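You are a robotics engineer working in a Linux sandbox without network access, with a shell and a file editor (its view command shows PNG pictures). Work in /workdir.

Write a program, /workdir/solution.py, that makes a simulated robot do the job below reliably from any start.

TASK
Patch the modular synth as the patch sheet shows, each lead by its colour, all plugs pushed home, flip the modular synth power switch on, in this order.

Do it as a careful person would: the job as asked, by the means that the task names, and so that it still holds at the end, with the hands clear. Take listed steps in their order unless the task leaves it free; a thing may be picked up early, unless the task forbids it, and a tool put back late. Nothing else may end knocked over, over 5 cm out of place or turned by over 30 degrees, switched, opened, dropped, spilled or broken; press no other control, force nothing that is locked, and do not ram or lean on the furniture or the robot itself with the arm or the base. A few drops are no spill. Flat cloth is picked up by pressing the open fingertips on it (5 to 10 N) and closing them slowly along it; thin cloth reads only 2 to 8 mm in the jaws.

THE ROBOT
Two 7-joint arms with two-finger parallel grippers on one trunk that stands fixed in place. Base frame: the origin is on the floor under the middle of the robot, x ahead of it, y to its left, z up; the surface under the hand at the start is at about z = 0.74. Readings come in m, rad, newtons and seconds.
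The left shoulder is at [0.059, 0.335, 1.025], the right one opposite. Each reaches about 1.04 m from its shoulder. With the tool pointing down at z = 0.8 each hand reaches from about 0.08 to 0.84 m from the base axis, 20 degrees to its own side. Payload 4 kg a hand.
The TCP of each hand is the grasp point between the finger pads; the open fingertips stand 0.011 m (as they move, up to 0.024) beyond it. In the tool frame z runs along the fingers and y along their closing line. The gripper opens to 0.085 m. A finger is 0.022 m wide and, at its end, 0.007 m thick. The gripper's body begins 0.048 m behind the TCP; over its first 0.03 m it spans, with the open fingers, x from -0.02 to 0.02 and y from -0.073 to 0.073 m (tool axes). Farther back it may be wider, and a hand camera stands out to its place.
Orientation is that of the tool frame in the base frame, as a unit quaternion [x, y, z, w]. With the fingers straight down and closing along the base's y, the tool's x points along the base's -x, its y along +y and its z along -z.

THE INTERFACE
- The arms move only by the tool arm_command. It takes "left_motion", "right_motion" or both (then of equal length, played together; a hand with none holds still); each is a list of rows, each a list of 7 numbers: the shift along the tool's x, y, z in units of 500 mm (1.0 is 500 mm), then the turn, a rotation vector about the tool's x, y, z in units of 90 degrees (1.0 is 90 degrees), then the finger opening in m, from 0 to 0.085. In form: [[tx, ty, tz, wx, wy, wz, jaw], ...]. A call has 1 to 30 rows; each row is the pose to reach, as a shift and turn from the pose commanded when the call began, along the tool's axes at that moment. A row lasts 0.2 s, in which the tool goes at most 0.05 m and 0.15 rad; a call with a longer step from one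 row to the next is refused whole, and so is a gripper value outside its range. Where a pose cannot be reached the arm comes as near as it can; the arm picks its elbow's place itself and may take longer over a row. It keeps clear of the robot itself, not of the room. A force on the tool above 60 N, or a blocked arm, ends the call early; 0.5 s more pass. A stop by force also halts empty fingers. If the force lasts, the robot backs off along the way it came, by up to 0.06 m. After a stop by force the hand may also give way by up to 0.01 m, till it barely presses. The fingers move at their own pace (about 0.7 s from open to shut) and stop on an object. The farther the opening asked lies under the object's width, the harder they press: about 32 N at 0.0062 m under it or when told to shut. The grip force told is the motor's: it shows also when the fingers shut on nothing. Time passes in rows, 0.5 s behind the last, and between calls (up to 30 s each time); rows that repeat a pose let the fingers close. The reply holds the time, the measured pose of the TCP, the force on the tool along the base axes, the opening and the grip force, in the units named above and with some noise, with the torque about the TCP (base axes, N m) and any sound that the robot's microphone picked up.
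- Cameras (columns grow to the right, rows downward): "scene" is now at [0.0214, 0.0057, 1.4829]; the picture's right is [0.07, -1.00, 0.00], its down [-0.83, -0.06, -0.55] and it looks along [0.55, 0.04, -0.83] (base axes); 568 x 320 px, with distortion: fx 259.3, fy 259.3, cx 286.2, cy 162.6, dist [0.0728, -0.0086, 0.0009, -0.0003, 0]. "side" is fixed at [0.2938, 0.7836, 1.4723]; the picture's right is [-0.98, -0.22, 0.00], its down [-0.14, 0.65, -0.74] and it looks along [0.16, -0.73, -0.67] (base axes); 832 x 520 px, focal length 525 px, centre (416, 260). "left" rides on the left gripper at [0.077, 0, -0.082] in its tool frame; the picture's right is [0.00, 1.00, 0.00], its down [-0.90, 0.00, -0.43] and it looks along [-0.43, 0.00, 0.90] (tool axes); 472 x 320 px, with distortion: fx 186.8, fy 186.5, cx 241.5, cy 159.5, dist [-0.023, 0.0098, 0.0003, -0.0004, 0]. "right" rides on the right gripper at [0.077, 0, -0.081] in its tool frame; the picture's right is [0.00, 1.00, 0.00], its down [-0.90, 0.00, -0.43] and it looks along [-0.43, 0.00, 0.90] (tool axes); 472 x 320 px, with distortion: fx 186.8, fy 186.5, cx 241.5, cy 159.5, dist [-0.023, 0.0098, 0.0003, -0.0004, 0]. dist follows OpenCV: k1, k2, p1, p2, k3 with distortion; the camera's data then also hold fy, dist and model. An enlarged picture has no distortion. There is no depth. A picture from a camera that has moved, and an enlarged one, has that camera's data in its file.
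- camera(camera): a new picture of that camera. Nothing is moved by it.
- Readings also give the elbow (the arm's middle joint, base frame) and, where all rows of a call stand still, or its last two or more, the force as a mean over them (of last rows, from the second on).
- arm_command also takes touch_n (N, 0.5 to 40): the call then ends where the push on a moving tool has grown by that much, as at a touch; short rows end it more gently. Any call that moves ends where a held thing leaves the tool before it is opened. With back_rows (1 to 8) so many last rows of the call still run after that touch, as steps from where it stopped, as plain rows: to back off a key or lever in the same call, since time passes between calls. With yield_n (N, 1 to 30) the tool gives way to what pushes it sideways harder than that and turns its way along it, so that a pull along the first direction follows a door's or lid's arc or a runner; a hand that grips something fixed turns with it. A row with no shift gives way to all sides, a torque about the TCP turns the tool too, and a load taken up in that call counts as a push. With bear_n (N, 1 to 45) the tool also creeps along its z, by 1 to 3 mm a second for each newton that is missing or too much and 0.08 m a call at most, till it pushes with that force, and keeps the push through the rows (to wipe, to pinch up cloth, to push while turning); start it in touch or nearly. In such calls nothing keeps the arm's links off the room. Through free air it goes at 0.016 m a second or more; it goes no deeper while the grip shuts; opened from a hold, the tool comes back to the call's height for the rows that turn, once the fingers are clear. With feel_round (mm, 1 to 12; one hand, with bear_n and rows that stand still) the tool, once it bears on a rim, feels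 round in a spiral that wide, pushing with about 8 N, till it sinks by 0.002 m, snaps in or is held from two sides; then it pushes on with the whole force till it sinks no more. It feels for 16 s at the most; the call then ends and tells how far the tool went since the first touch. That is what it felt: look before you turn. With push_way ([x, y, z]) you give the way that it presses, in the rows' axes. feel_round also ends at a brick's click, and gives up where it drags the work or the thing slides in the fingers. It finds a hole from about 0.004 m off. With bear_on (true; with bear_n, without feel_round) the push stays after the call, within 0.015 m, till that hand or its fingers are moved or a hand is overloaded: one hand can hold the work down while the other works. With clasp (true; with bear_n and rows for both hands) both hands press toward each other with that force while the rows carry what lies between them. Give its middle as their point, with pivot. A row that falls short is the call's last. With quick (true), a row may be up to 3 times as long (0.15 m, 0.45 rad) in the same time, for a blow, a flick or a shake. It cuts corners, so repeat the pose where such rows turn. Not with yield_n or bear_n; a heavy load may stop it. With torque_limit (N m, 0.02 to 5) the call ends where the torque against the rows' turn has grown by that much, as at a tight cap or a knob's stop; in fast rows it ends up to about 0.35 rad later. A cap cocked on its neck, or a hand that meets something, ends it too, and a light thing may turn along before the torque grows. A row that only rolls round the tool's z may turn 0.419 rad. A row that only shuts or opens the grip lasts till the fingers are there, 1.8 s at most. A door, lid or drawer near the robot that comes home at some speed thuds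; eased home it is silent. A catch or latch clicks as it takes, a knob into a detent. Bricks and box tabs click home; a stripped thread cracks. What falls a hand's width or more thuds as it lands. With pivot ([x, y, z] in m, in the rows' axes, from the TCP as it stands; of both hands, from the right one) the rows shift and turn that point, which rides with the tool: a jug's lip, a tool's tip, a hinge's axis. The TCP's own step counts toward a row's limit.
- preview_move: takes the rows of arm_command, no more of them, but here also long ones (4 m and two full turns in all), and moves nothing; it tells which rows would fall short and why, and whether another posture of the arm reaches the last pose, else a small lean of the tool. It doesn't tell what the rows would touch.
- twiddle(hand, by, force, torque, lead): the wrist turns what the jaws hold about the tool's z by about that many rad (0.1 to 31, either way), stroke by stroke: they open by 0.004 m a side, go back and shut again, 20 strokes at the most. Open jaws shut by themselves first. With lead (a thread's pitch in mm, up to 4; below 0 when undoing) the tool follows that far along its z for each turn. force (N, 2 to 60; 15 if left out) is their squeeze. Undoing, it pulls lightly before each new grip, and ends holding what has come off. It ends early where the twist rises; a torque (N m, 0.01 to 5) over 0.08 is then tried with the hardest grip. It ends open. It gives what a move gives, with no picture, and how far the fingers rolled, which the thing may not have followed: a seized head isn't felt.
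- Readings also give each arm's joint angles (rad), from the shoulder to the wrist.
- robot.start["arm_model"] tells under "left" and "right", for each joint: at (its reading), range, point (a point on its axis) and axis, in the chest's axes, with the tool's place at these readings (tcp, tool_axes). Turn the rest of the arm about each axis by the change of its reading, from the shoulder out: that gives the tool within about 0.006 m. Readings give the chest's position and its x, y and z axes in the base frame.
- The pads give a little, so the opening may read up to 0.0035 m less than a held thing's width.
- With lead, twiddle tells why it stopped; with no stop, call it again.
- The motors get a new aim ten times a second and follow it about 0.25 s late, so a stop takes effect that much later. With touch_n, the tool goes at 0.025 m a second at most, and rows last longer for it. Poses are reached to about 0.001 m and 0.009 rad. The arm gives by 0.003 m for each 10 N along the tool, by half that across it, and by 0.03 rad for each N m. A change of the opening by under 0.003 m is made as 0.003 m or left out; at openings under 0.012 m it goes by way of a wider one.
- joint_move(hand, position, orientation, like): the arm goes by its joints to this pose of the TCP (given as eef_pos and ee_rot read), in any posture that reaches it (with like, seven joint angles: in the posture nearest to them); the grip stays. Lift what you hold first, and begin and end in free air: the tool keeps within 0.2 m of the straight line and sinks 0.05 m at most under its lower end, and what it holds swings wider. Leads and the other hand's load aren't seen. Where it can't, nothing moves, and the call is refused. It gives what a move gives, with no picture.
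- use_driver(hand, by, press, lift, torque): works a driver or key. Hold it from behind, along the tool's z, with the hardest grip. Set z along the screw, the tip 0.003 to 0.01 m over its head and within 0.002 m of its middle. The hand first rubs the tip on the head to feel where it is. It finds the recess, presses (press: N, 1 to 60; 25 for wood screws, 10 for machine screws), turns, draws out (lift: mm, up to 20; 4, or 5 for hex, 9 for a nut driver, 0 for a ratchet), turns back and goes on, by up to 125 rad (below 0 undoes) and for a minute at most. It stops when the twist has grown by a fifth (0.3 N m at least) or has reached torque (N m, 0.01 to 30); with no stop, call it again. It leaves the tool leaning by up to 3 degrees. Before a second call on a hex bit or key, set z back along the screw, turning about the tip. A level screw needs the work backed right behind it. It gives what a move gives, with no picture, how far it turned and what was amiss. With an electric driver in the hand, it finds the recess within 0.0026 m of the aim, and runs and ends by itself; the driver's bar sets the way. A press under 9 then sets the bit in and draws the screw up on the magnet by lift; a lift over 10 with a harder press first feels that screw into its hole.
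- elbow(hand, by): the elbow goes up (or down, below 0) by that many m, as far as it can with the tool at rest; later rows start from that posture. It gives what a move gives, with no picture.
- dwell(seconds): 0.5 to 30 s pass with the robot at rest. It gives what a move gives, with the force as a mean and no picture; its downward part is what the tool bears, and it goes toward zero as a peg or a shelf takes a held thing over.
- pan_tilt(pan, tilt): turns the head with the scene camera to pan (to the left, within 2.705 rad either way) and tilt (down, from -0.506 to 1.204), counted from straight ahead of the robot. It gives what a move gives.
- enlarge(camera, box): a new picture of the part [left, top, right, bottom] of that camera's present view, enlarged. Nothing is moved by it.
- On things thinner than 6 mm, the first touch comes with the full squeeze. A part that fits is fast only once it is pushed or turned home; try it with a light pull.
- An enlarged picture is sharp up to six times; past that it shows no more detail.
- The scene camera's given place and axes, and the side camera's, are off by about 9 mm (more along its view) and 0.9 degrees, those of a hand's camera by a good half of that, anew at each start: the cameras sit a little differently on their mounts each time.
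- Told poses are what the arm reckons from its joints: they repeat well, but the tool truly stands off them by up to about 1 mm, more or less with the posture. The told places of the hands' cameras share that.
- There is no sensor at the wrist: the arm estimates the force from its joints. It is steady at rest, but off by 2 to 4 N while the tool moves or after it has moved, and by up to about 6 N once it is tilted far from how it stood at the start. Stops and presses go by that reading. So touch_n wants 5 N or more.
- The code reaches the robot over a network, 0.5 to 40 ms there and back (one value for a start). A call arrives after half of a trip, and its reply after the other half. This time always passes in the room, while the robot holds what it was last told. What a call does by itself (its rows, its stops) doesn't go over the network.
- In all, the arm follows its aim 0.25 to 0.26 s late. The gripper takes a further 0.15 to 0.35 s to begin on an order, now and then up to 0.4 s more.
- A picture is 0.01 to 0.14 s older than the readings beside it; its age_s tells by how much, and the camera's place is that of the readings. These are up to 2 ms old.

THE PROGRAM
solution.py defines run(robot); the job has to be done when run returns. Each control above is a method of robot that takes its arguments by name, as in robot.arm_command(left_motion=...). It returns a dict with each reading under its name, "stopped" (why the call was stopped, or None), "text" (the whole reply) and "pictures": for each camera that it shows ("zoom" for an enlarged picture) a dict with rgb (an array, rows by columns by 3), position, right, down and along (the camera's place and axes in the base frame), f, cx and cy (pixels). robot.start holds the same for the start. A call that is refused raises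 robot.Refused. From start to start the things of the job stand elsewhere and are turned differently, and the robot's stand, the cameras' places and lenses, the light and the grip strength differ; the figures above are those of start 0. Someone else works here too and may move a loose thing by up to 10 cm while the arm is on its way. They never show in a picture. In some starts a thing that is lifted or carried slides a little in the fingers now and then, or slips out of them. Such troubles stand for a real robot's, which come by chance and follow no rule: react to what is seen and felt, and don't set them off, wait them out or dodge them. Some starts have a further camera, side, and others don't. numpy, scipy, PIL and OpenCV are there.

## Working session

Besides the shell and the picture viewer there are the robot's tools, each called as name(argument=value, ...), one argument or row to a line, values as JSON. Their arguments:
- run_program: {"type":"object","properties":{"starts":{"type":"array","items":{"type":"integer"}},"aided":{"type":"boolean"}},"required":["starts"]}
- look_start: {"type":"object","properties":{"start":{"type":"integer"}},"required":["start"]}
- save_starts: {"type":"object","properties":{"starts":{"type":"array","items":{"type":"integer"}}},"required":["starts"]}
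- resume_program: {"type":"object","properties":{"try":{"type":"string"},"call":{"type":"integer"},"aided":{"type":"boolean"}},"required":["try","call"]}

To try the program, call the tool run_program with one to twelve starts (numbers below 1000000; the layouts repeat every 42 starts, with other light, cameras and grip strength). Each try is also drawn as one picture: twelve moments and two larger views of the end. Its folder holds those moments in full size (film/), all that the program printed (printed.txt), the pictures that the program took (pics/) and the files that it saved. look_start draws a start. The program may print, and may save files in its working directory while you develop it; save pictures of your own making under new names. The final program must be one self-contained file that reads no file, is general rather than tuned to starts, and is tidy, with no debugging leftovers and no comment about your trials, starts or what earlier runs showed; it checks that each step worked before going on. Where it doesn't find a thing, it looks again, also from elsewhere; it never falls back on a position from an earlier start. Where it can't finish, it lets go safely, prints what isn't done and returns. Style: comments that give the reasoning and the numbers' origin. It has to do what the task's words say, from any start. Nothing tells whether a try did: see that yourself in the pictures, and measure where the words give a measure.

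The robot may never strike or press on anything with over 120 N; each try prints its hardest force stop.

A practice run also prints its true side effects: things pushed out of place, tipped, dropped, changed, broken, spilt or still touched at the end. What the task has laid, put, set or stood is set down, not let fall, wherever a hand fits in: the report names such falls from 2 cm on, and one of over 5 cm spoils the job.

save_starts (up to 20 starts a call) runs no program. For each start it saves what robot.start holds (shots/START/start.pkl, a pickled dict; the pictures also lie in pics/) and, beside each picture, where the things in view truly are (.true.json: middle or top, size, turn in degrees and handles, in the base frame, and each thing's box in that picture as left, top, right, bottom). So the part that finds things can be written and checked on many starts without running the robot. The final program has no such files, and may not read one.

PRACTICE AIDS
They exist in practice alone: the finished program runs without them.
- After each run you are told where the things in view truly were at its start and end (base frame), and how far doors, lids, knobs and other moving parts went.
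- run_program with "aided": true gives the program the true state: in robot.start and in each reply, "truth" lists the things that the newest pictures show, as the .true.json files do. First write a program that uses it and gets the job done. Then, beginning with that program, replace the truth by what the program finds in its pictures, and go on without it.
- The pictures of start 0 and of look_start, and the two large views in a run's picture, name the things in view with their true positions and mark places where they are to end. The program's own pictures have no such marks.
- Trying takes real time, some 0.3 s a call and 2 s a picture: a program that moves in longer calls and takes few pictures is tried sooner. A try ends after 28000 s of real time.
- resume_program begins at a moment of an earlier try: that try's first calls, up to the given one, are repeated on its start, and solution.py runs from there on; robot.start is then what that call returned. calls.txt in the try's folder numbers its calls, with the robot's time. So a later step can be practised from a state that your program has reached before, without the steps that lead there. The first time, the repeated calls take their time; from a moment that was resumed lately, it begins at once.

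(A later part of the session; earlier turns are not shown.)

```bash
cd /workdir && wc -l src/*.py && cat src/85_snag.py
```

```text
    54 src/00_head.py
    56 src/05_dev.py
    57 src/10_math.py
    79 src/20_kin.py
   165 src/30_room.py
   219 src/40_hand.py
   216 src/50_view.py
    75 src/55_sheet.py
   211 src/60_plug.py
    65 src/70_eyes.py
   131 src/72_survey.py
    66 src/75_grips.py
   155 src/78_sight.py
   475 src/80_lead.py
   441 src/85_snag.py
   191 src/90_job.py
  2656 total
# ---------------------------------------------------------------- a lead under the sheet's stand

CLAMP = 0.045           # how far out from the stand's corner a hand has good room beside the one that stops the stand
LAID = 0.135            # as far out as a plug's rear is laid, since the table may end a hand's length from the stand
MOST_PULL = 34          # N across the fingers; at some 36 N a wrist gives way
LEANING_GRIPS = ((90, False), (90, True), (115, False), (115, True), (140, False), (140, True))


class Snag:
    """The sheet's stand may be set down on a lead, which is then pinched in the seam between its board and its base
    plate with 10 to 30 N of friction, while the stand itself slides at 2 N and would be tipped over by lifting the lead.
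    Pulled by one end, the cable only runs through as through an eyelet. So both strands are laid out past the corner
    and clamped together, and the bight is drawn along the seam and out, while the other hand stops the board's edge.
    Spots are counted from that corner, at a lying cable's height: out along the seam, to the front, and up."""

    def __init__(self, job):
        self.job, self.room = job, job.room
        self.lead = None
        self.depth, self.alongside = 0.0, 0.0       # the cable touches the seam so far inside the corner, and for so long
        for self.puller in job.hands.values():
            self.stopper = self.puller.other
            self.colours = self.entering(self.emerging(job.patch))
            if self.colours and not self.grazes(self.colours):
                break
            self.colours = []

    @property
    def axes(self):
        along, _, face = self.room.sheet[1]
        return np.array([-self.puller.side * along, unit(face * [1, 1, 0]), UP])

    def place(self, spots):
        return self.room.sheet[0] + (np.asarray(spots) + [SHEET[0] / 2, 0, -0.003]) @ self.axes

    def local(self, points):
        return (points - self.place([0, 0, 0])) @ self.axes.T

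    def tail(self, plug):
        """The cable it takes from the crossing to a plug; it leaves the plug straight for a finger's width."""
        return norm(plug.at(-BODY - 2 * PAD) - self.place([-self.depth, 0, 0])) + 2 * PAD

    def bearing(self, plug):
        """A plug's angle round the crossing, from the way out towards the front."""
        out, front, _ = self.local(plug.at(-BODY / 2))
        return np.arctan2(front, out + self.depth)

    # -- seeing it

    def strip(self, colours, out, front):
        """Each colour's mask on the table over these ranges, by rows along the longer one."""
        spots = np.stack(np.broadcast_arrays(np.arange(*out, 0.001)[:, None], np.arange(*front, 0.001), 0), -1)
        spots = self.place(spots if len(spots) < spots.shape[1] else spots.transpose(1, 0, 2))
        view = self.job.eyes.zoom("scene", spots.reshape(-1, 3))
        return {colour: view.sample(spots, view.masks[colour]) for colour in colours}

    def emerging(self, colours):
        """Those of the colours that come out from behind the corner."""
        strips = self.strip(colours, (0.012, 0.022), (-0.1, 0.004))
        log("emerging", {c: round(float(m.max(1).mean()), 2) for c, m in strips.items()})
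        return [colour for colour, mask in strips.items() if mask.max(1).mean() > 0.6]

    def entering(self, colours):
        """Those that go in under the board's front. A thin cable's blurred edges pass for the neighbouring
        colour too; its plugs will settle that."""
        strips = self.strip(colours, (-0.2, 0.005), (0.002, 0.007)) if colours else {}
        strips = {colour: mask for colour, mask in strips.items() if mask.max(1).mean() > 0.6}
        if strips:
            # Further out, a strand that arches up may seem to touch the board as well.
            mask = np.max(list(strips.values()), 0)[:, ::-1]
            runs, share = ndimage.label(mask.max(0) > 0.7 * mask.max())[0], mask.mean(0)
            innermost = runs[(share > 0.7 * share.max()) & (runs > 0)].max(initial=1)
            self.depth = max(0.001 * (runs == innermost).argmax() - 0.005, 0.005)
            self.alongside = max(0.001 * (runs == innermost).sum() - 0.006, 0)
            log("crossing", list(strips), self.depth, self.alongside)
        return list(strips)

    def grazes(self, colours):
        """Whether the cable is seen to run by the corner in one piece."""
        mask = np.max(list(self.strip(colours, (-0.08, 0.02), (-0.05, 0.08)).values()), 0)
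        pieces = ndimage.label(ndimage.binary_opening(mask > 0.5, np.ones((2, 2))))[0]
        return bool(set(pieces[0]) & set(pieces[-1]) - {0})

    def still_caught(self):
        return self.entering(self.colours) or self.emerging(self.colours)

    def plugs(self):
        """The outer plug, which lies further back, and the inner one. Near the board they may show only to the hand's camera."""
        hand, found = self.puller, {colour: [] for colour in self.colours}
        for camera, near in itertools.product(("scene", hand.name), self.place([(0.08, -0.02, 0), (-0.14, 0.04, 0)])):
            if camera != "scene":
                hand.fly_to([self.job.eyes.facing(hand, near, attitude(-hand.side * np.radians(turn), np.radians(tilt)), 0.3)
                             for turn in (20, 0, 40) for tilt in (45, 60, 30)])
            for colour, plugs in found.items():
                for _, _, plug in Sight(self.job, colour).on_table(camera, [self.room.panel.local(near)[:2]]):
                    if len(plugs) < 2 and all(norm(plug.foot - other.foot) > 0.01 for other in plugs):
                        plugs.append(plug)
                plugs.sort(key=self.bearing)
                if len(plugs) == 2 and (len(found) == 1 or self.local(plugs[0].foot)[1] < 0):
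                    self.colours, self.lead = [colour], Lead(self.job, colour, self.job.patch[colour])
                    if self.bearing(plugs[1]) < np.pi / 2:      # it crosses at the end further from the inner plug
                        self.depth, self.alongside = self.depth + self.alongside, 0.0
                    return plugs
        raise Trouble("a plug of the lead under the stand is not to be seen")

    def lines_across(self, plugs):
        """Lines across both strands, short of their plugs, as (skew, the way out at right angles to it, ends)."""
        (out, front, _), along, lines = self.axes, np.arange(-0.12, 0.12, 0.001), []
        view = self.job.eyes.zoom("scene", lattice(self.place([0.06, 0, 0]), (0.12, 0.08, 0), 0.02))
        for skew, x in itertools.product((0, 0.25, 0.5, 0.65, 0.8), np.r_[CLAMP - 0.01, CLAMP - 0.005, CLAMP:0.11:0.01]):
            away, middle = np.cos(skew) * out + np.sin(skew) * front, self.place([x, 0, 0])
            line = middle + along[:, None] * (np.cos(skew) * front - np.sin(skew) * out)
            cable = ndimage.binary_opening(view.sample(line[None], view.masks[self.colours[0]])[0] > 0.5, [1, 1, 1])
            if (ndimage.label(cable)[1] > 1 or cable.sum() > 7) and min((plug.at(-BODY) - middle) @ away for plug in plugs) > 0.011:
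                lines.append((skew, away, line[cable][[0, -1]]))
        return lines

    # -- planning

    def at_edge(self, hand, turns, spot=(0.015, 0, 0)):
        """Options (cost, poses) for shut fingers to reach 20 mm past the board's edge, turned outwards by so many degrees. They come round
        it high and wide, where there is room, and end low: there they stand near the line of the pull and the stand does not swing round."""
        (out, front, _), up, options = self.axes, self.room.sheet[1][1], []
        for (rank, turn), tilt in itertools.product(enumerate(turns), (45, 55, 35, 25, 65)):
            axes = attitude(np.arctan2(front[1], front[0]) + self.puller.side * np.radians(turn), -np.radians(tilt))
            pose = Pose(self.place(spot) + 0.036 * up - (fingertip(0) - 0.02) * axes[:, 2], axes)
            wide = shifted(pose, 0.02 * up + 0.012 * out)
            near = shifted(wide, -0.04 * axes[:, 2])
            poses = [shifted(near, 0.05 * (front - out) + 0.04 * UP), near, wide, shifted(pose, 0.02 * up), pose]
            planned = hand.plan(poses[:3], alone_from=0, skip="sheet", load=out * (hand is self.stopper))
            if planned and len(hand.chain.postures(pose)):
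                options.append((2.5 * rank + 0.3 * planned[0], poses))
        return options

    def stops(self):
        """Turned outwards the stopper reaches further, but the edge may ramp off its fingers."""
        return self.at_edge(self.stopper, (0, 15, 30, 45))

    def beside(self, stops, pose):
        """Those of the stops that leave room for the puller's hand at the pose; the tighter, the dearer."""
        middles, radii = hand_outline(pose.p[None], pose.R[None], 2 * PLUG_RADIUS)
        rooms = [apart(*hand_outline(np.array([p.p for p in poses]), np.array([p.R for p in poses]), 0), middles[0], radii).min()
                 for _, poses in stops]
        return [(cost + 300 * max(0, 0.015 - room), poses) for (cost, poses), room in zip(stops, rooms) if room > 0]

    def grips(self, hand, plug, to_haul):
        """From the body the pads slide off at 24 N; shut on the sleeve behind it, they bear on its shoulder."""
        on_body = [(cost + 8 * to_haul, *rest) for cost, *rest in self.lead.holds(hand, plug, True, PICK_GRIPS[:2] + LEANING_GRIPS)]
        return on_body + (self.lead.holds(hand, plug, True, bare=BODY + 0.003) if to_haul else [])

    def round_crossing(self, bearing, length, roll, rise=0.0):
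        """(plug, the fingers' way at it) for a plug just over the table, or risen, that points away from the crossing
        at that bearing, with so much cable. With roll the tool leans towards the robot."""
        out, front, _ = self.axes
        way, rise = np.cos(bearing) * out + np.sin(bearing) * front, rise * abs(np.sin(bearing))
        root = self.place([-self.depth, 0, 0.006 + 0.012 * roll]) + (length - 2 * PAD) * (np.cos(rise) * way + np.sin(rise) * UP)
        ahead = -np.cos(roll) * UP - np.sin(roll) * front
        axis = unit(way - ahead * (way @ ahead))
        return Plug(root + (2 * PAD + BODY) * axis, axis), ahead

    def swings(self, plug, end, rises=(0.3,)):
        """Options (cost, course) to take the plug round the crossing to the bearing end, over the synth if that is in the way.
        The cable keeps 8 mm of slack, so as not to drag the stand."""
        length, options = self.tail(plug) - 0.008, []
        spots = np.linspace((self.bearing(plug), length), (end, min(length, self.depth + LAID)), 5)[1:]
        for roll, rise in itertools.product((0, 0.3, 0.55), rises):
            course = [self.round_crossing(*spot, roll, rise) for spot in spots]
            bodies = np.array([on_way.at(np.linspace(-BODY, PIN, FINGER_BALLS)[:, None]) for on_way, _ in course])
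            options.append((2 * roll + rise + 300 * max(0, 0.008 - self.room.clearance(bodies, PLUG_RADIUS).min()), course))
        return options

    # -- doing it

    def take_along(self, hand, options, lightly=False, load=(0, 0, 0)):
        """Do the best of the options (cost, poses to the plug, Hold, four poses with it, and the haul's end, which is
        only planned for). Tells whether there was one. Taken lightly, a cable alongside stays under the fingertips."""
        planned = hand.best_plan([(cost, come + [shifted(come[1], 0.012 * UP)] + poses, hold) for cost, come, hold, poses in options
                                  if len(hand.chain.postures(poses[-1]))], alone_from=0, skip="sheet", load=load)
        if planned:
            _, postures, (_, poses, hold) = planned
            log("take", hand.name, planned[0], *hold[2:], poses[-1].R[:, 2])
            self.lead.take(postures[0], hold, EMPTY, lightly)
            hand.nudge(0.012 * UP)
            for pose in poses[3:7]:
                hand.slide(pose, step=0.012)
        return bool(planned)

    def leave(self, hand):
        hand.held = None
        hand.grip(JAW_NARROW + 0.008)
        hand.nudge(-0.02 * hand.aim.R[:, 2], step=0.01)
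        self.job.withdraw(hand)

    def haul(self, hand, way, far):
        """So far, in steps of 12 mm; near the most that a wrist bears, in small ones that let the cable creep. Then take the load off.
        Once the other hand bears nothing, the cable is free or the stand has got away: two more steps will do."""
        hands, pull, most, idle, travels = (hand, hand.other), 0, 0, 0, [-np.inf] * 12
        places, forces = np.array([each.pose.p for each in hands]), np.array([each.force for each in hands])
        for _ in range(60):
            moved = hand.nudge(np.clip(0.002 * (MOST_PULL - pull), 0, 0.012) * way, step=0.004, rest=2 if pull < MOST_PULL - 6 else 8)
            travel = [1, -1] @ ([each.pose.p for each in hands] - places) @ way
            pull, borne = ([each.force for each in hands] - forces) @ way * [-1, 1]
            most = max(most, borne)
            idle += borne < 1.5 and (most > 7 or travel > 0.05)
            log("pull", travel, round(pull, 1), hand.gap, hand.other.force @ self.axes.T)
            if travel > far or idle > 2 or travel < travels[-12] + 0.001 or not moved:
                break
            travels.append(travel)
        self.job.eyes.zoom("scene", lattice(self.place([0, 0, 0]), (0.1, 0.25, 0.02), 0.02))  #DEV
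        self.job.eyes.look(hand.other.name)  #DEV
        self.job.survey.zoom_on_sheet("scene", self.room.sheet)  #DEV
        hand.nudge(-0.0015 * max(pull, 0) * way)        # the two arms give 1.5 mm a newton

    def while_at_edge(self, hand, options, step, *arguments):
        planned = hand.best_plan([(cost, poses[:3], poses) for cost, poses in options], 2,
                                 alone_from=1, skip="sheet", load=self.axes[0] * (hand is self.stopper))
        if not planned:
            raise Trouble("the stand's edge cannot be reached")
        poses = planned[2][2]
        log("stop", hand.name, planned[2][0], poses[-1].R[:, 2] @ self.axes.T)
        hand.fly(planned[1][0])
        hand.grip(0)
        for pose in poses[1:]:
            hand.slide(pose, step=0.012)
        checkpoint(self.job, "stopped")  #DEV
        try:
            step(*arguments)
        finally:
            moved = hand.aim.p - poses[-1].p
            for pose in poses[-2::-1]:
                hand.slide(shifted(pose, moved), step=0.015)
            self.job.withdraw(hand)
            self.job.park(hand)

    def haul_out(self, far):
        """The puller hauls along the seam, a little backwards to stay clear of it, while the other hand stops the board."""
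        self.job.survey.follow_sheet()
        stops = self.beside(self.stops(), self.puller.pose)
        self.while_at_edge(self.stopper, stops, self.haul, self.puller, unit([1, -0.04, 0]) @ self.axes, far)

    def push_corner(self, by):
        """Inwards and to the front by its edge, which undoes the shift that a haul gives it, or backwards by its face."""
        hand, (out, front, _) = self.puller, self.axes

        def push(gap):
            hand.nudge(by + gap, touch_n=15)
            hand.nudge(-gap / 2)

        log("shove", by @ self.axes.T)
        if by @ out < -0.4 * norm(by):
            self.while_at_edge(hand, self.at_edge(hand, (-30, -15, -45, 0)), push, -0.008 * out)
        elif by @ front < -0.06:
            self.while_at_edge(hand, self.at_edge(hand, (0, -15, -30), (-0.035, 0.04, 0)), push, -0.014 * front)

    def lay(self, plug, front):
        """Out past the corner, with its rear so far to the front; a strand that has little to spare is drawn taut.
        Tells whether the plug could be reached."""
        hand, length, options = self.puller, min(self.tail(plug), self.depth + LAID), []
        bearing = np.arcsin(np.clip(front / length, -0.6, 0.6))
        taut = 0.016 * (length < self.depth + CLAMP + 0.03) * np.array([np.cos(bearing), np.sin(bearing), 0]) @ self.axes
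        for (cost, come, hold), (more, course) in itertools.product(self.grips(hand, plug, False), self.swings(plug, bearing, (0.3, 0.8, 1.2))):
            poses = [pose_for(on_way, hold.grip, ahead) for on_way, ahead in course]
            options.append((cost + more, come, hold, poses + [shifted(poses[-1], taut)]))
        crowding = self.lead.sight.crowding(self.job.eyes.zoom("scene", plug.surroundings(0.05)), plug)
        log("crowding", crowding)
        if not self.take_along(hand, options, crowding > 0.14):
            return False
        hand.nudge(taut, step=0.008)
        self.leave(hand)
        return True

    def tow(self, far):
        """The outer strand, led round the corner, takes that along to the front. Then it is laid straight out again."""
        hand, plug, corner, front, options = self.puller, self.plugs()[0], self.place([0, 0, 0]), self.axes[1], []
        for (cost, come, hold), (more, course) in itertools.product(self.grips(hand, plug, False), self.swings(plug, 0.6)):
            poses = [pose_for(on_way, hold.grip, ahead) for on_way, ahead in course]
            options.append((cost + more, come, hold, poses + [shifted(poses[-1], 0.08 * front)]))
        if not self.take_along(hand, options):
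            raise Trouble("the lead under the stand cannot be reached")
        for _ in range(6):
            self.job.survey.follow_sheet()
            short = far - (self.place([0, 0, 0]) - corner) @ front
            log("tow", short)
            if short < 0.01 or not hand.nudge(min(short, 0.025) * front, step=0.008):
                break
        held = hand.held.to_room(hand.pose)
        hub = self.place([-self.depth, 0, 0])
        for share in (1, 0.7, 0.4):
            turn = rotation(-share * hand.side * self.bearing(held) * UP)
            straight = Pose(hub + turn @ (hand.aim.p - hub - 0.008 * held.axis), turn @ hand.aim.R)
            if hand.plan([straight], from_here=True, skip="sheet"):
                hand.slide(straight, step=0.012)
                break
        self.leave(hand)

    def lengthen_outer(self, plug, by):
        hand, stops, options = self.puller, self.stops(), []
        for (cost, come, hold), (more, course) in itertools.product(self.grips(hand, plug, True), self.swings(plug, -0.08)):
            poses = [pose_for(on_way, hold.grip, ahead) for on_way, ahead in course]
            more += min((stop[0] for stop in self.beside(stops, poses[-1])), default=np.inf)
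            if more < np.inf:
                options.append((cost + more, come, hold, poses + [shifted(poses[-1], (by + 0.03) * self.axes[0])]))
        if not self.take_along(hand, options, load=self.axes[0]):
            return self.lay(plug, 0.035)    # pointing more to the front, it can be taken with the tool leaning away from the stopper
        self.haul_out(by + 0.015)       # the slack and the stop's play come first
        self.leave(hand)

    def while_pinching(self, step, *arguments):
        """The puller takes the board by its edge, 20 mm deep."""
        self.job.survey.follow_sheet()
        hand, (_, up, face), options = self.puller, self.room.sheet[1], []
        for skew, tilt, side in itertools.product((0, 0.07, 0.14, 0.21), np.radians((35, 20, 50)), (1, -1)):
            # Askew the arm reaches further, and the stand turns a little in the fingers.
            ahead = -np.cos(tilt) * self.axes[0] - np.sin(tilt) * up
            axes = rotation(hand.side * skew * UP) @ frame(ahead, side * np.cross(face, ahead))
            pose = Pose(self.place([-0.02, 0, 0]) + 0.045 * up - fingertip(0) * axes[:, 2], axes)
            options.append((len(options) / 2, [shifted(pose, -0.07 * axes[:, 2]), shifted(pose, -0.04 * axes[:, 2])], pose))
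        planned = hand.best_plan(options, skip="sheet")
        if not planned:
            raise Trouble("the stand cannot be held")
        hand.fly(planned[1][0])
        hand.grip(0.036)
        hand.slide(planned[2][2], step=0.015)
        hand.grip(0)
        log("pinch", hand.gap, hand.force, hand.aim.R[:, 2])
        try:
            if hand.gap > EMPTY:
                step(*arguments)
        finally:
            hand.grip(0.036)
            hand.nudge(-0.07 * hand.aim.R[:, 2])

    def lengthen_inner(self, plug, by):
        """The hands trade parts: one holds the stand, the other draws cable through to the front."""
        hand, options = self.stopper, []
        for (cost, come, hold), angle in itertools.product(self.grips(hand, plug, True), np.radians((135, 150))):
            course = [self.round_crossing(angle, self.tail(plug) + more, 0.3, 0.1) for more in (-0.008,) * 4 + (by + 0.02,)]
            options.append((cost + 4 * angle, come, hold, [pose_for(on_way, hold.grip, ahead) for on_way, ahead in course]))
        if not self.take_along(hand, options):
            raise Trouble("the lead under the stand cannot be reached")
        way = unit(hand.held.to_room(hand.pose).axis * [1, 1, 0])
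        self.while_pinching(self.haul, hand, way, by + 0.008)
        self.leave(hand)

    def draw_out(self, plugs):
        """The tool leans outwards, away from the stopper; where it cannot reach so, also towards the robot.
        Tells whether the strands lay so that it could be tried."""
        hand, (out, front, _), stops, options = self.puller, self.axes, self.stops(), []
        for (skew, away, ends), lean, side in itertools.product(self.lines_across(plugs), (0.9, 0.7, 1.05), (1, -1)):
            spare = (JAW_WIDE - norm(ends[1] - ends[0])) / 2
            # A strand that arches over the table seems to lie further back than it does.
            middle = ends.mean(0) + np.clip(spare - 0.005, 0, 0.005) * unit(ends[1] - ends[0]) - 0.002 * UP
            axes = frame(-np.cos(lean) * UP - np.sin(lean) * away, side * UP)
            pose = Pose(middle - axes @ [-side * PAD, 0, fingertip(JAW_WIDE)], axes)       # by the fingertips' lowest edge
            onto_seam = -(0.004 + self.local(middle)[1]) * front
            cost = min((stop[0] for stop in self.beside(stops, shifted(pose, onto_seam))), default=np.inf)
            if spare > 0.004 and cost < np.inf:
                poses = [shifted(pose, 0.08 * UP), shifted(pose, 0.008 * UP), shifted(pose, 0.008 * UP + onto_seam + (self.depth + 0.06) * out)]
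                options.append((cost + 6 * skew + 300 * max(0, 0.015 - spare), poses, pose, onto_seam))
        hand.grip(JAW_WIDE)
        planned = hand.best_plan([option for option in options if len(hand.chain.postures(option[1][-1]))], skip="sheet", load=out)
        if not planned:
            return False
        _, postures, (_, poses, pose, onto_seam) = planned
        log("clamp", planned[0], self.local(pose.p), pose.R[:, 2])
        hand.fly(postures[0], other_idle=True)
        hand.slide(poses[1])
        self.job.eyes.look(hand.name)  #DEV
        hand.slide(shifted(pose, -0.008 * UP), touch_n=6)
        hand.nudge(0.0012 * UP)
        hand.grip_in_place(np.r_[JAW_WIDE - 0.012:0.018:-0.012, 0])
        log("both", hand.gap, hand.force)
        self.job.eyes.look(hand.name)  #DEV
        if hand.gap < EMPTY:
            raise Trouble("the fingers missed the strands")
        hand.nudge(0.001 * UP + onto_seam, step=0.008)
        start = hand.aim
        self.haul_out(self.depth + 0.09)
        self.job.survey.follow_sheet()
        # Back from the table's end, and once it is free, clear of the stand.
        self.colours = self.still_caught()
        aside = np.zeros(3) if self.colours else 0.045 * front + 0.012 * UP
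        hand.nudge(aside, step=0.01)
        hand.slide(shifted(start, aside * [1, 1, 0]), step=0.012)
        self.leave(hand)
        return True

    def step(self):
        outer, inner = self.plugs()
        log("plugs", self.colours, self.local(outer.at(-BODY)), self.local(inner.at(-BODY)), self.depth, self.tail(outer), self.tail(inner))
        (outer_out, outer_front, _), (inner_out, inner_front, _) = (self.local(plug.at(-BODY)) for plug in (outer, inner))
        enough = min(self.depth + CLAMP + 0.035, CABLE / 2)     # for a strand to be clamped short of its plug
        spare = min(CABLE - enough - 0.01, self.depth + LAID + 0.02) - self.tail(outer)
        beside_outer, beside_inner = max(outer_front + 0.025, 0.01), min(inner_front - 0.025, -0.01)
        if self.bearing(inner) > np.radians(70) and self.tail(inner) < enough - 0.01:
            self.lengthen_inner(inner, enough + 0.01 - self.tail(inner))
        elif self.bearing(inner) > np.radians(45) and self.lay(inner, beside_outer):
            return      # so it crosses the seam squarely, and runs through at half the force
        elif spare > 0.025:
            self.lengthen_outer(outer, spare)
        elif not self.draw_out((outer, inner)):
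            inner_amiss = inner_front - beside_outer + 2 * max(0, CLAMP + 0.015 - inner_out)
            outer_amiss = beside_inner - outer_front + 2 * max(0, CLAMP + 0.015 - outer_out)
            self.lay(*((inner, beside_outer) if inner_amiss > outer_amiss - 0.005 else (outer, beside_inner)))

    def attempt(self, step, *arguments):
        self.room.berth = -0.008        # the fingers may brush the stand; their outline is that much too stout
        if not self.job.attempt(step, *arguments):
            self.job.troubles += 1
            for hand in self.job.hands.values():
                hand.held = None
            self.job.collect_hands()
        self.job.clear_hands()
        self.room.berth = SHEET_BERTH
        self.job.survey.follow_sheet()

    def free(self):
        """Each step goes by where the plugs are seen to lie; up to six do it. Where the corner is too far off for the stopper
        to stand square to it, it is brought nearer: towed, if there is room behind the synth, or else pushed inwards.
        Either way the stand mostly turns, and its middle stays within the 50 mm that it may be moved."""
        if not self.colours:
            return
        found, by = self.place([0, 0, 0]), np.zeros(3)
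        if not self.at_edge(self.stopper, (0,)):
            room = self.room.panel.local(found)[1] - 0.2
            if room > 0.08:
                self.attempt(self.tow, 0.08)
            else:
                by = [-0.025, np.clip(room, 0, 0.04), 0]
        corner = self.place(by)
        for steps in range(10):
            self.colours = self.still_caught()
            way = (corner if self.colours and steps < 9 else found) - self.place([0, 0, 0])
            if norm(way) > 0.024:
                self.attempt(self.push_corner, way)
                self.colours = self.still_caught()
            if not self.colours or steps == 9:
                break
            checkpoint(self.job, "snag")  #DEV
            self.attempt(self.step)
```

```bash
cd /workdir && cat src/90_job.py && cat src/05_dev.py && cat build.sh n1.py
```

```text
# ---------------------------------------------------------------- the job

def patching_order(patch):
    """Leads whose jacks lie behind those of others come first, as the hands come from the front."""
    left, order = dict(patch), []

    def shuts_in(colour):
        behind = sum(c == column and r < row for column, row in left[colour] for jacks in left.values() for c, r in jacks)
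        return behind, sum(row for _, row in left[colour])

    while left:
        order.append(min(left, key=shuts_in))
        del left[order[-1]]
    return order


class Job:
    def __init__(self, robot):
        self.robot, self.reading, self.room = robot, robot.start, Room()
        self.hands = {name: Hand(self, name) for name in ("left", "right")}
        left, right = self.hands.values()
        left.other, right.other = right, left
        self.survey = Survey(self)
        self.random = np.random.default_rng(0)
        self.patch = {}
        self.troubles = 0       # with the present lead
        self.last_trouble = None
        self.heard = Counter()
        self.pulled = 0         # pops that are accounted for
        self.home = set()       # jacks whose plugs are right in
        self.caught = set()     # leads that could not be got out from under the sheet's stand
        self.powered = False

    def call(self, control, **arguments):
        try:
            reply = getattr(self.robot, control)(**arguments)
        except self.robot.Refused as refusal:
            raise Trouble(f"{control} was refused ({refusal})")
        self.reading = {**self.reading, **reply}
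        sounds = reply["text"].partition("heard")[2].split("\n")[0]
        self.heard.update(sound for sound in ("snap", "pop", "click") if sound in sounds)
        LOG[0] = self.reading["time_s"]  #DEV
        if sounds: log("HEARD", sounds)  #DEV
        if reply["stopped"] and "touch" not in str(arguments) and "feel" not in str(arguments): log("STOPPED", reply["stopped"])  #DEV
        return reply

    def attempt(self, step, *arguments):
        try:
            step(*arguments)
            return True
        except Trouble as trouble:
            log("TROUBLE", trouble)
            self.last_trouble = trouble
            return False

    def ranked(self, options):
        """Options (cost, ...), cheapest first. After troubles the costs are shaken up, so as to try other ways."""
        return sorted(((cost + self.random.uniform(0, max(0, self.troubles - 1)), *rest) for cost, *rest in options),
                      key=lambda option: option[0])

    def park(self, hand, aside=0.33):
        """Beside the synth and out of the head camera's way, turned as it will be to catch a plug."""
        x, y = (0.42, 0.0) if self.room.panel is None else self.room.panel.place([0.04, -0.08, 0])[:2]
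        place = np.array([np.clip(x, 0.36, 0.45), 0.6 * y + aside * hand.side, 1.12])
        if norm(hand.pose.p - place) > 0.03:
            hand.fly_to([Pose(place, attitude(-hand.side * np.radians(degrees), np.radians(20))) for degrees in (80, 55, 20)])

    def withdraw(self, hand):
        """Up and back, out from between the leads."""
        rise = self.room.table + 0.27 - hand.pose.p[2]
        if rise > 0.01:
            planned = hand.best_plan([(k, [shifted(hand.pose, share * rise * (UP - back * hand.pose.R[:, 2] * [1, 1, 0]))])
                                      for k, (share, back) in enumerate(itertools.product((1, 0.6), (0.4, 0, 1, -0.4)))], 1, from_here=True)
            if planned:
                hand.trace(planned[1])
            else:
                hand.nudge(0.05 * UP)

    def collect_hands(self):
        """After a trouble: empty hands open and come away, and the synth is looked for anew."""
        for hand in self.hands.values():
            if hand.gap < EMPTY:
                hand.held = None
        for hand in self.hands.values():
            if hand.held is None:
                hand.grip(max(hand.jaw, JAW_NARROW))
                if hand.pose.p[2] < self.room.table + 0.3:
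                    hand.nudge(-0.04 * hand.aim.R[:, 2])
                    self.withdraw(hand)
        if self.patch:
            self.survey.follow_synth()

    def clear_hands(self):
        for hand in self.hands.values():
            hand.grip(JAW_NARROW)
            self.withdraw(hand)
            self.park(hand)

    def prepare(self):
        self.clear_hands()
        self.survey.find_synth()
        self.survey.calibrate()
        self.patch = self.survey.read_patch()

    def free_leads(self):
        """Best before any lead is plugged, as the arms reach low across the synth for this."""
        self.clear_hands()
        self.survey.follow_sheet()
        snag = Snag(self)
        try:
            snag.free()
        finally:
            self.caught.update(snag.colours)

    def inspect(self):
        """A plug that is pulled from its spring pops. Where that was heard and not meant, or a plug is seen to stand
        well proud, those that are not seen to be home are struck off, to be pressed in or plugged anew."""
        self.clear_hands()
        self.survey.follow_synth()
        popped, self.pulled = self.heard["pop"] > self.pulled, self.heard["pop"]
        for column in (0, 3):
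            views = self.eyes.zooms(lattice(self.room.panel.jack((column + 1, 1)) + 0.02 * UP, (0.05, 0.08, 0.03), 0.01))
            for jack in [jack for jack in self.home if column <= jack[0] < column + 3]:
                heights = Sight(self, self.room.plugged[jack]).standing(views, jack)
                # One view's height may be 3 mm off.
                if (not heights or np.median(heights) > 0.0025) if popped else (len(heights) > 1 and min(heights) > 0.004):
                    log("STRUCK", jack, heights)
                    self.home.remove(jack)

    def switch_on(self):
        """Press the rocker's far end, marked ON, with the edge of the shut fingertips. It stands 13 mm over the panel
        and clicks down to 7 mm; no switch takes over 40 N."""
        hand, panel = self.hands["right"], self.room.panel
        spot, options = panel.place([ROCKER[0], ROCKER[1] + 0.01, 0.03]), []
        for degrees, tilt in itertools.product((90, 70, 110, 50, 30, 0), (20, 30, 10)):
            axes = attitude(panel.yaw + np.radians(degrees), np.radians(tilt))
            pose = Pose(spot - axes @ [PAD - 0.001, 0, fingertip(0)], axes)
            options.append((abs(degrees - 90) / 20 + abs(tilt - 20) / 20, [shifted(pose, 0.15 * UP - 0.03 * axes[:, 2] * [1, 1, 0]), pose]))
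        planned = hand.best_plan(options)
        if not planned:
            raise Trouble("the power switch cannot be reached")
        hand.fly(planned[1][0])
        hand.grip(0)
        hand.trace(planned[1])
        hand.nudge(-0.013 * UP, touch_n=6)
        hand.drive(-UP, hand.pose.p[2] - planned[2][1][1].p[2] + 0.026, 45, "click")
        hand.slide(planned[2][1][1])
        self.withdraw(hand)
        self.park(hand)
        if not self.survey.lamp_lit():
            raise Trouble("the power lamp is not lit")
        self.powered = True

    def unpatched(self):
        return [colour for colour in patching_order(self.patch)[:N_LEADS] if not self.home.issuperset(self.patch[colour])]

    def work(self):
        if not restore(self):  #DEV
          if not any(self.attempt(self.prepare) for _ in range(3)):
            return
          checkpoint(self, "prepared")  #DEV
          self.attempt(self.free_leads)
          if not N_LEADS: return  #DEV
        for _ in range(3):
            for colour in self.unpatched():
                log("=====", colour)
                Lead(self, colour, self.patch[colour]).patch()
                if self.heard["pop"] > self.pulled:
                    break       # mend that before more leads shut it in
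            self.attempt(self.inspect)
            if not self.unpatched():
                break
        # The power comes last, so it stays off while the patch is not whole.
        for self.troubles in range(4):
            if self.unpatched() or self.attempt(self.switch_on):
                break
            self.attempt(self.collect_hands)


def run(robot):
    robot = Counted(robot)  #DEV
    job = Job(robot)
    job.work()
    job.attempt(job.clear_hands)
    if not job.powered:
        leads = ", ".join(job.unpatched() if job.patch else ["all"]) or "none"
        print(f"Not done: the power is not seen to be on; leads still to be patched: {leads}. Last trouble: {job.last_trouble}.")
    job.eyes.look("scene")  #DEV
    job.eyes.zooms(job.room.panel.place(lattice(np.array([0.04, 0, 0.03]), (0.2, 0.1, 0.06), 0.02)))  #DEV
    log("END", job.powered, job.heard)  #DEV
import pickle, base64, zlib
LOG = [0, 0, 0]
N_LEADS = 7
STATE = None
PINS = []
def log(*things):
  with open("log.txt", "a") as f:
    with np.printoptions(precision=4, suppress=True, linewidth=200):
        print(f"[{LOG[0]:.0f}s c{LOG[2]} f{LOG[1]}]", *[round(float(t), 4) if isinstance(t, (float, np.floating)) else t for t in things], file=f)
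def shot(views, plug):
    LOG[1] += 1
    ims = []
    for v in views:
        im = v.rgb[..., ::-1].copy()
        for p in v.project(np.vstack([plug_rims(v, plug)[0], plug.at(PIN)])):
            cv2.circle(im, tuple(np.clip(np.round(p * 16), -9e4, 9e4).astype(int).tolist()), 14, (255, 255, 255), -1, cv2.LINE_AA, 4)
        ims.append(im)
    cv2.imwrite(f"fit{LOG[1]:03d}.jpg", np.hstack(ims))
class Counted:
    def __init__(s, robot):
        s.r, s.Refused, s.start = robot, robot.Refused, dict(robot.start)
        if STATE:
            s.state = pickle.loads(zlib.decompress(base64.b64decode(STATE)))
            LOG[2] = s.state["call"]
            s.start = dict({**s.state["reading"], **robot.start}, pictures={
                k: dict(v, rgb=np.zeros((v["size"][1], v["size"][0], 3), np.uint8)) for k, v in s.state["lenses"].items()})
    def __getattr__(s, name):
        def f(**k):
            out = getattr(s.r, name)(**k)
            LOG[2] += 1
            return out
        return f
def checkpoint(job, name):
    L = {}
    for k in job.eyes.lenses:
        v = job.eyes.lens(k)
        L[k] = dict(position=v.told.p, right=v.told.R[:, 0], down=v.told.R[:, 1], along=v.told.R[:, 2], f=v.f[0], fy=v.f[1],
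                    cx=v.middle[0] + .5, cy=v.middle[1] + .5, dist=v.dist, size=v.size)
    st = dict(call=LOG[2], lenses=L, reading={k: v for k, v in job.reading.items() if k not in ("pictures", "truth")},
              mounts=job.eyes.mounts, whites=job.eyes.whites, panel=(job.room.panel.origin, job.room.panel.yaw), sheet=job.room.sheet,
              plugged=job.room.plugged, patch=job.patch, home=job.home,
              hands={n: (tuple(h.aim), h.jaw, h.held and tuple(h.held)) for n, h in job.hands.items()})
    pickle.dump(st, open(f"state{LOG[2]:04d}_{name}.pkl", "wb"))
def restore(job):
    if not STATE:
        return False
    st = job.robot.state
    job.eyes.mounts, job.eyes.whites, job.patch = st["mounts"], st["whites"], st["patch"]
    job.room.panel, job.room.sheet, job.room.plugged = Panel(*st["panel"]), st["sheet"], st["plugged"]
    job.home = st.get("home", set(st["plugged"]))
    for n, (aim, jaw, held) in st["hands"].items():
        h = job.hands[n]
        h.aim, h.jaw, h.held = Pose(*aim), jaw, held and Plug(*held)
    return True


#!/bin/sh
# build.sh [extra files]: concatenates src/ (and extras) into solution.py
cd /workdir && cat src/[0-9]*.py "$@" > solution.py && python -m py_compile solution.py

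ONLY = []
_free, _unpatched = Snag.free, Job.unpatched
def free(self):
    try:
        _free(self)
    finally:
        if self.lead and not ONLY: ONLY.append(self.lead.colour)
Snag.free = free
Job.unpatched = lambda self: [c for c in _unpatched(self) if c in ONLY or not ONLY]
_switch = Job.switch_on
Job.switch_on = lambda self: None if ONLY else _switch(self)
```

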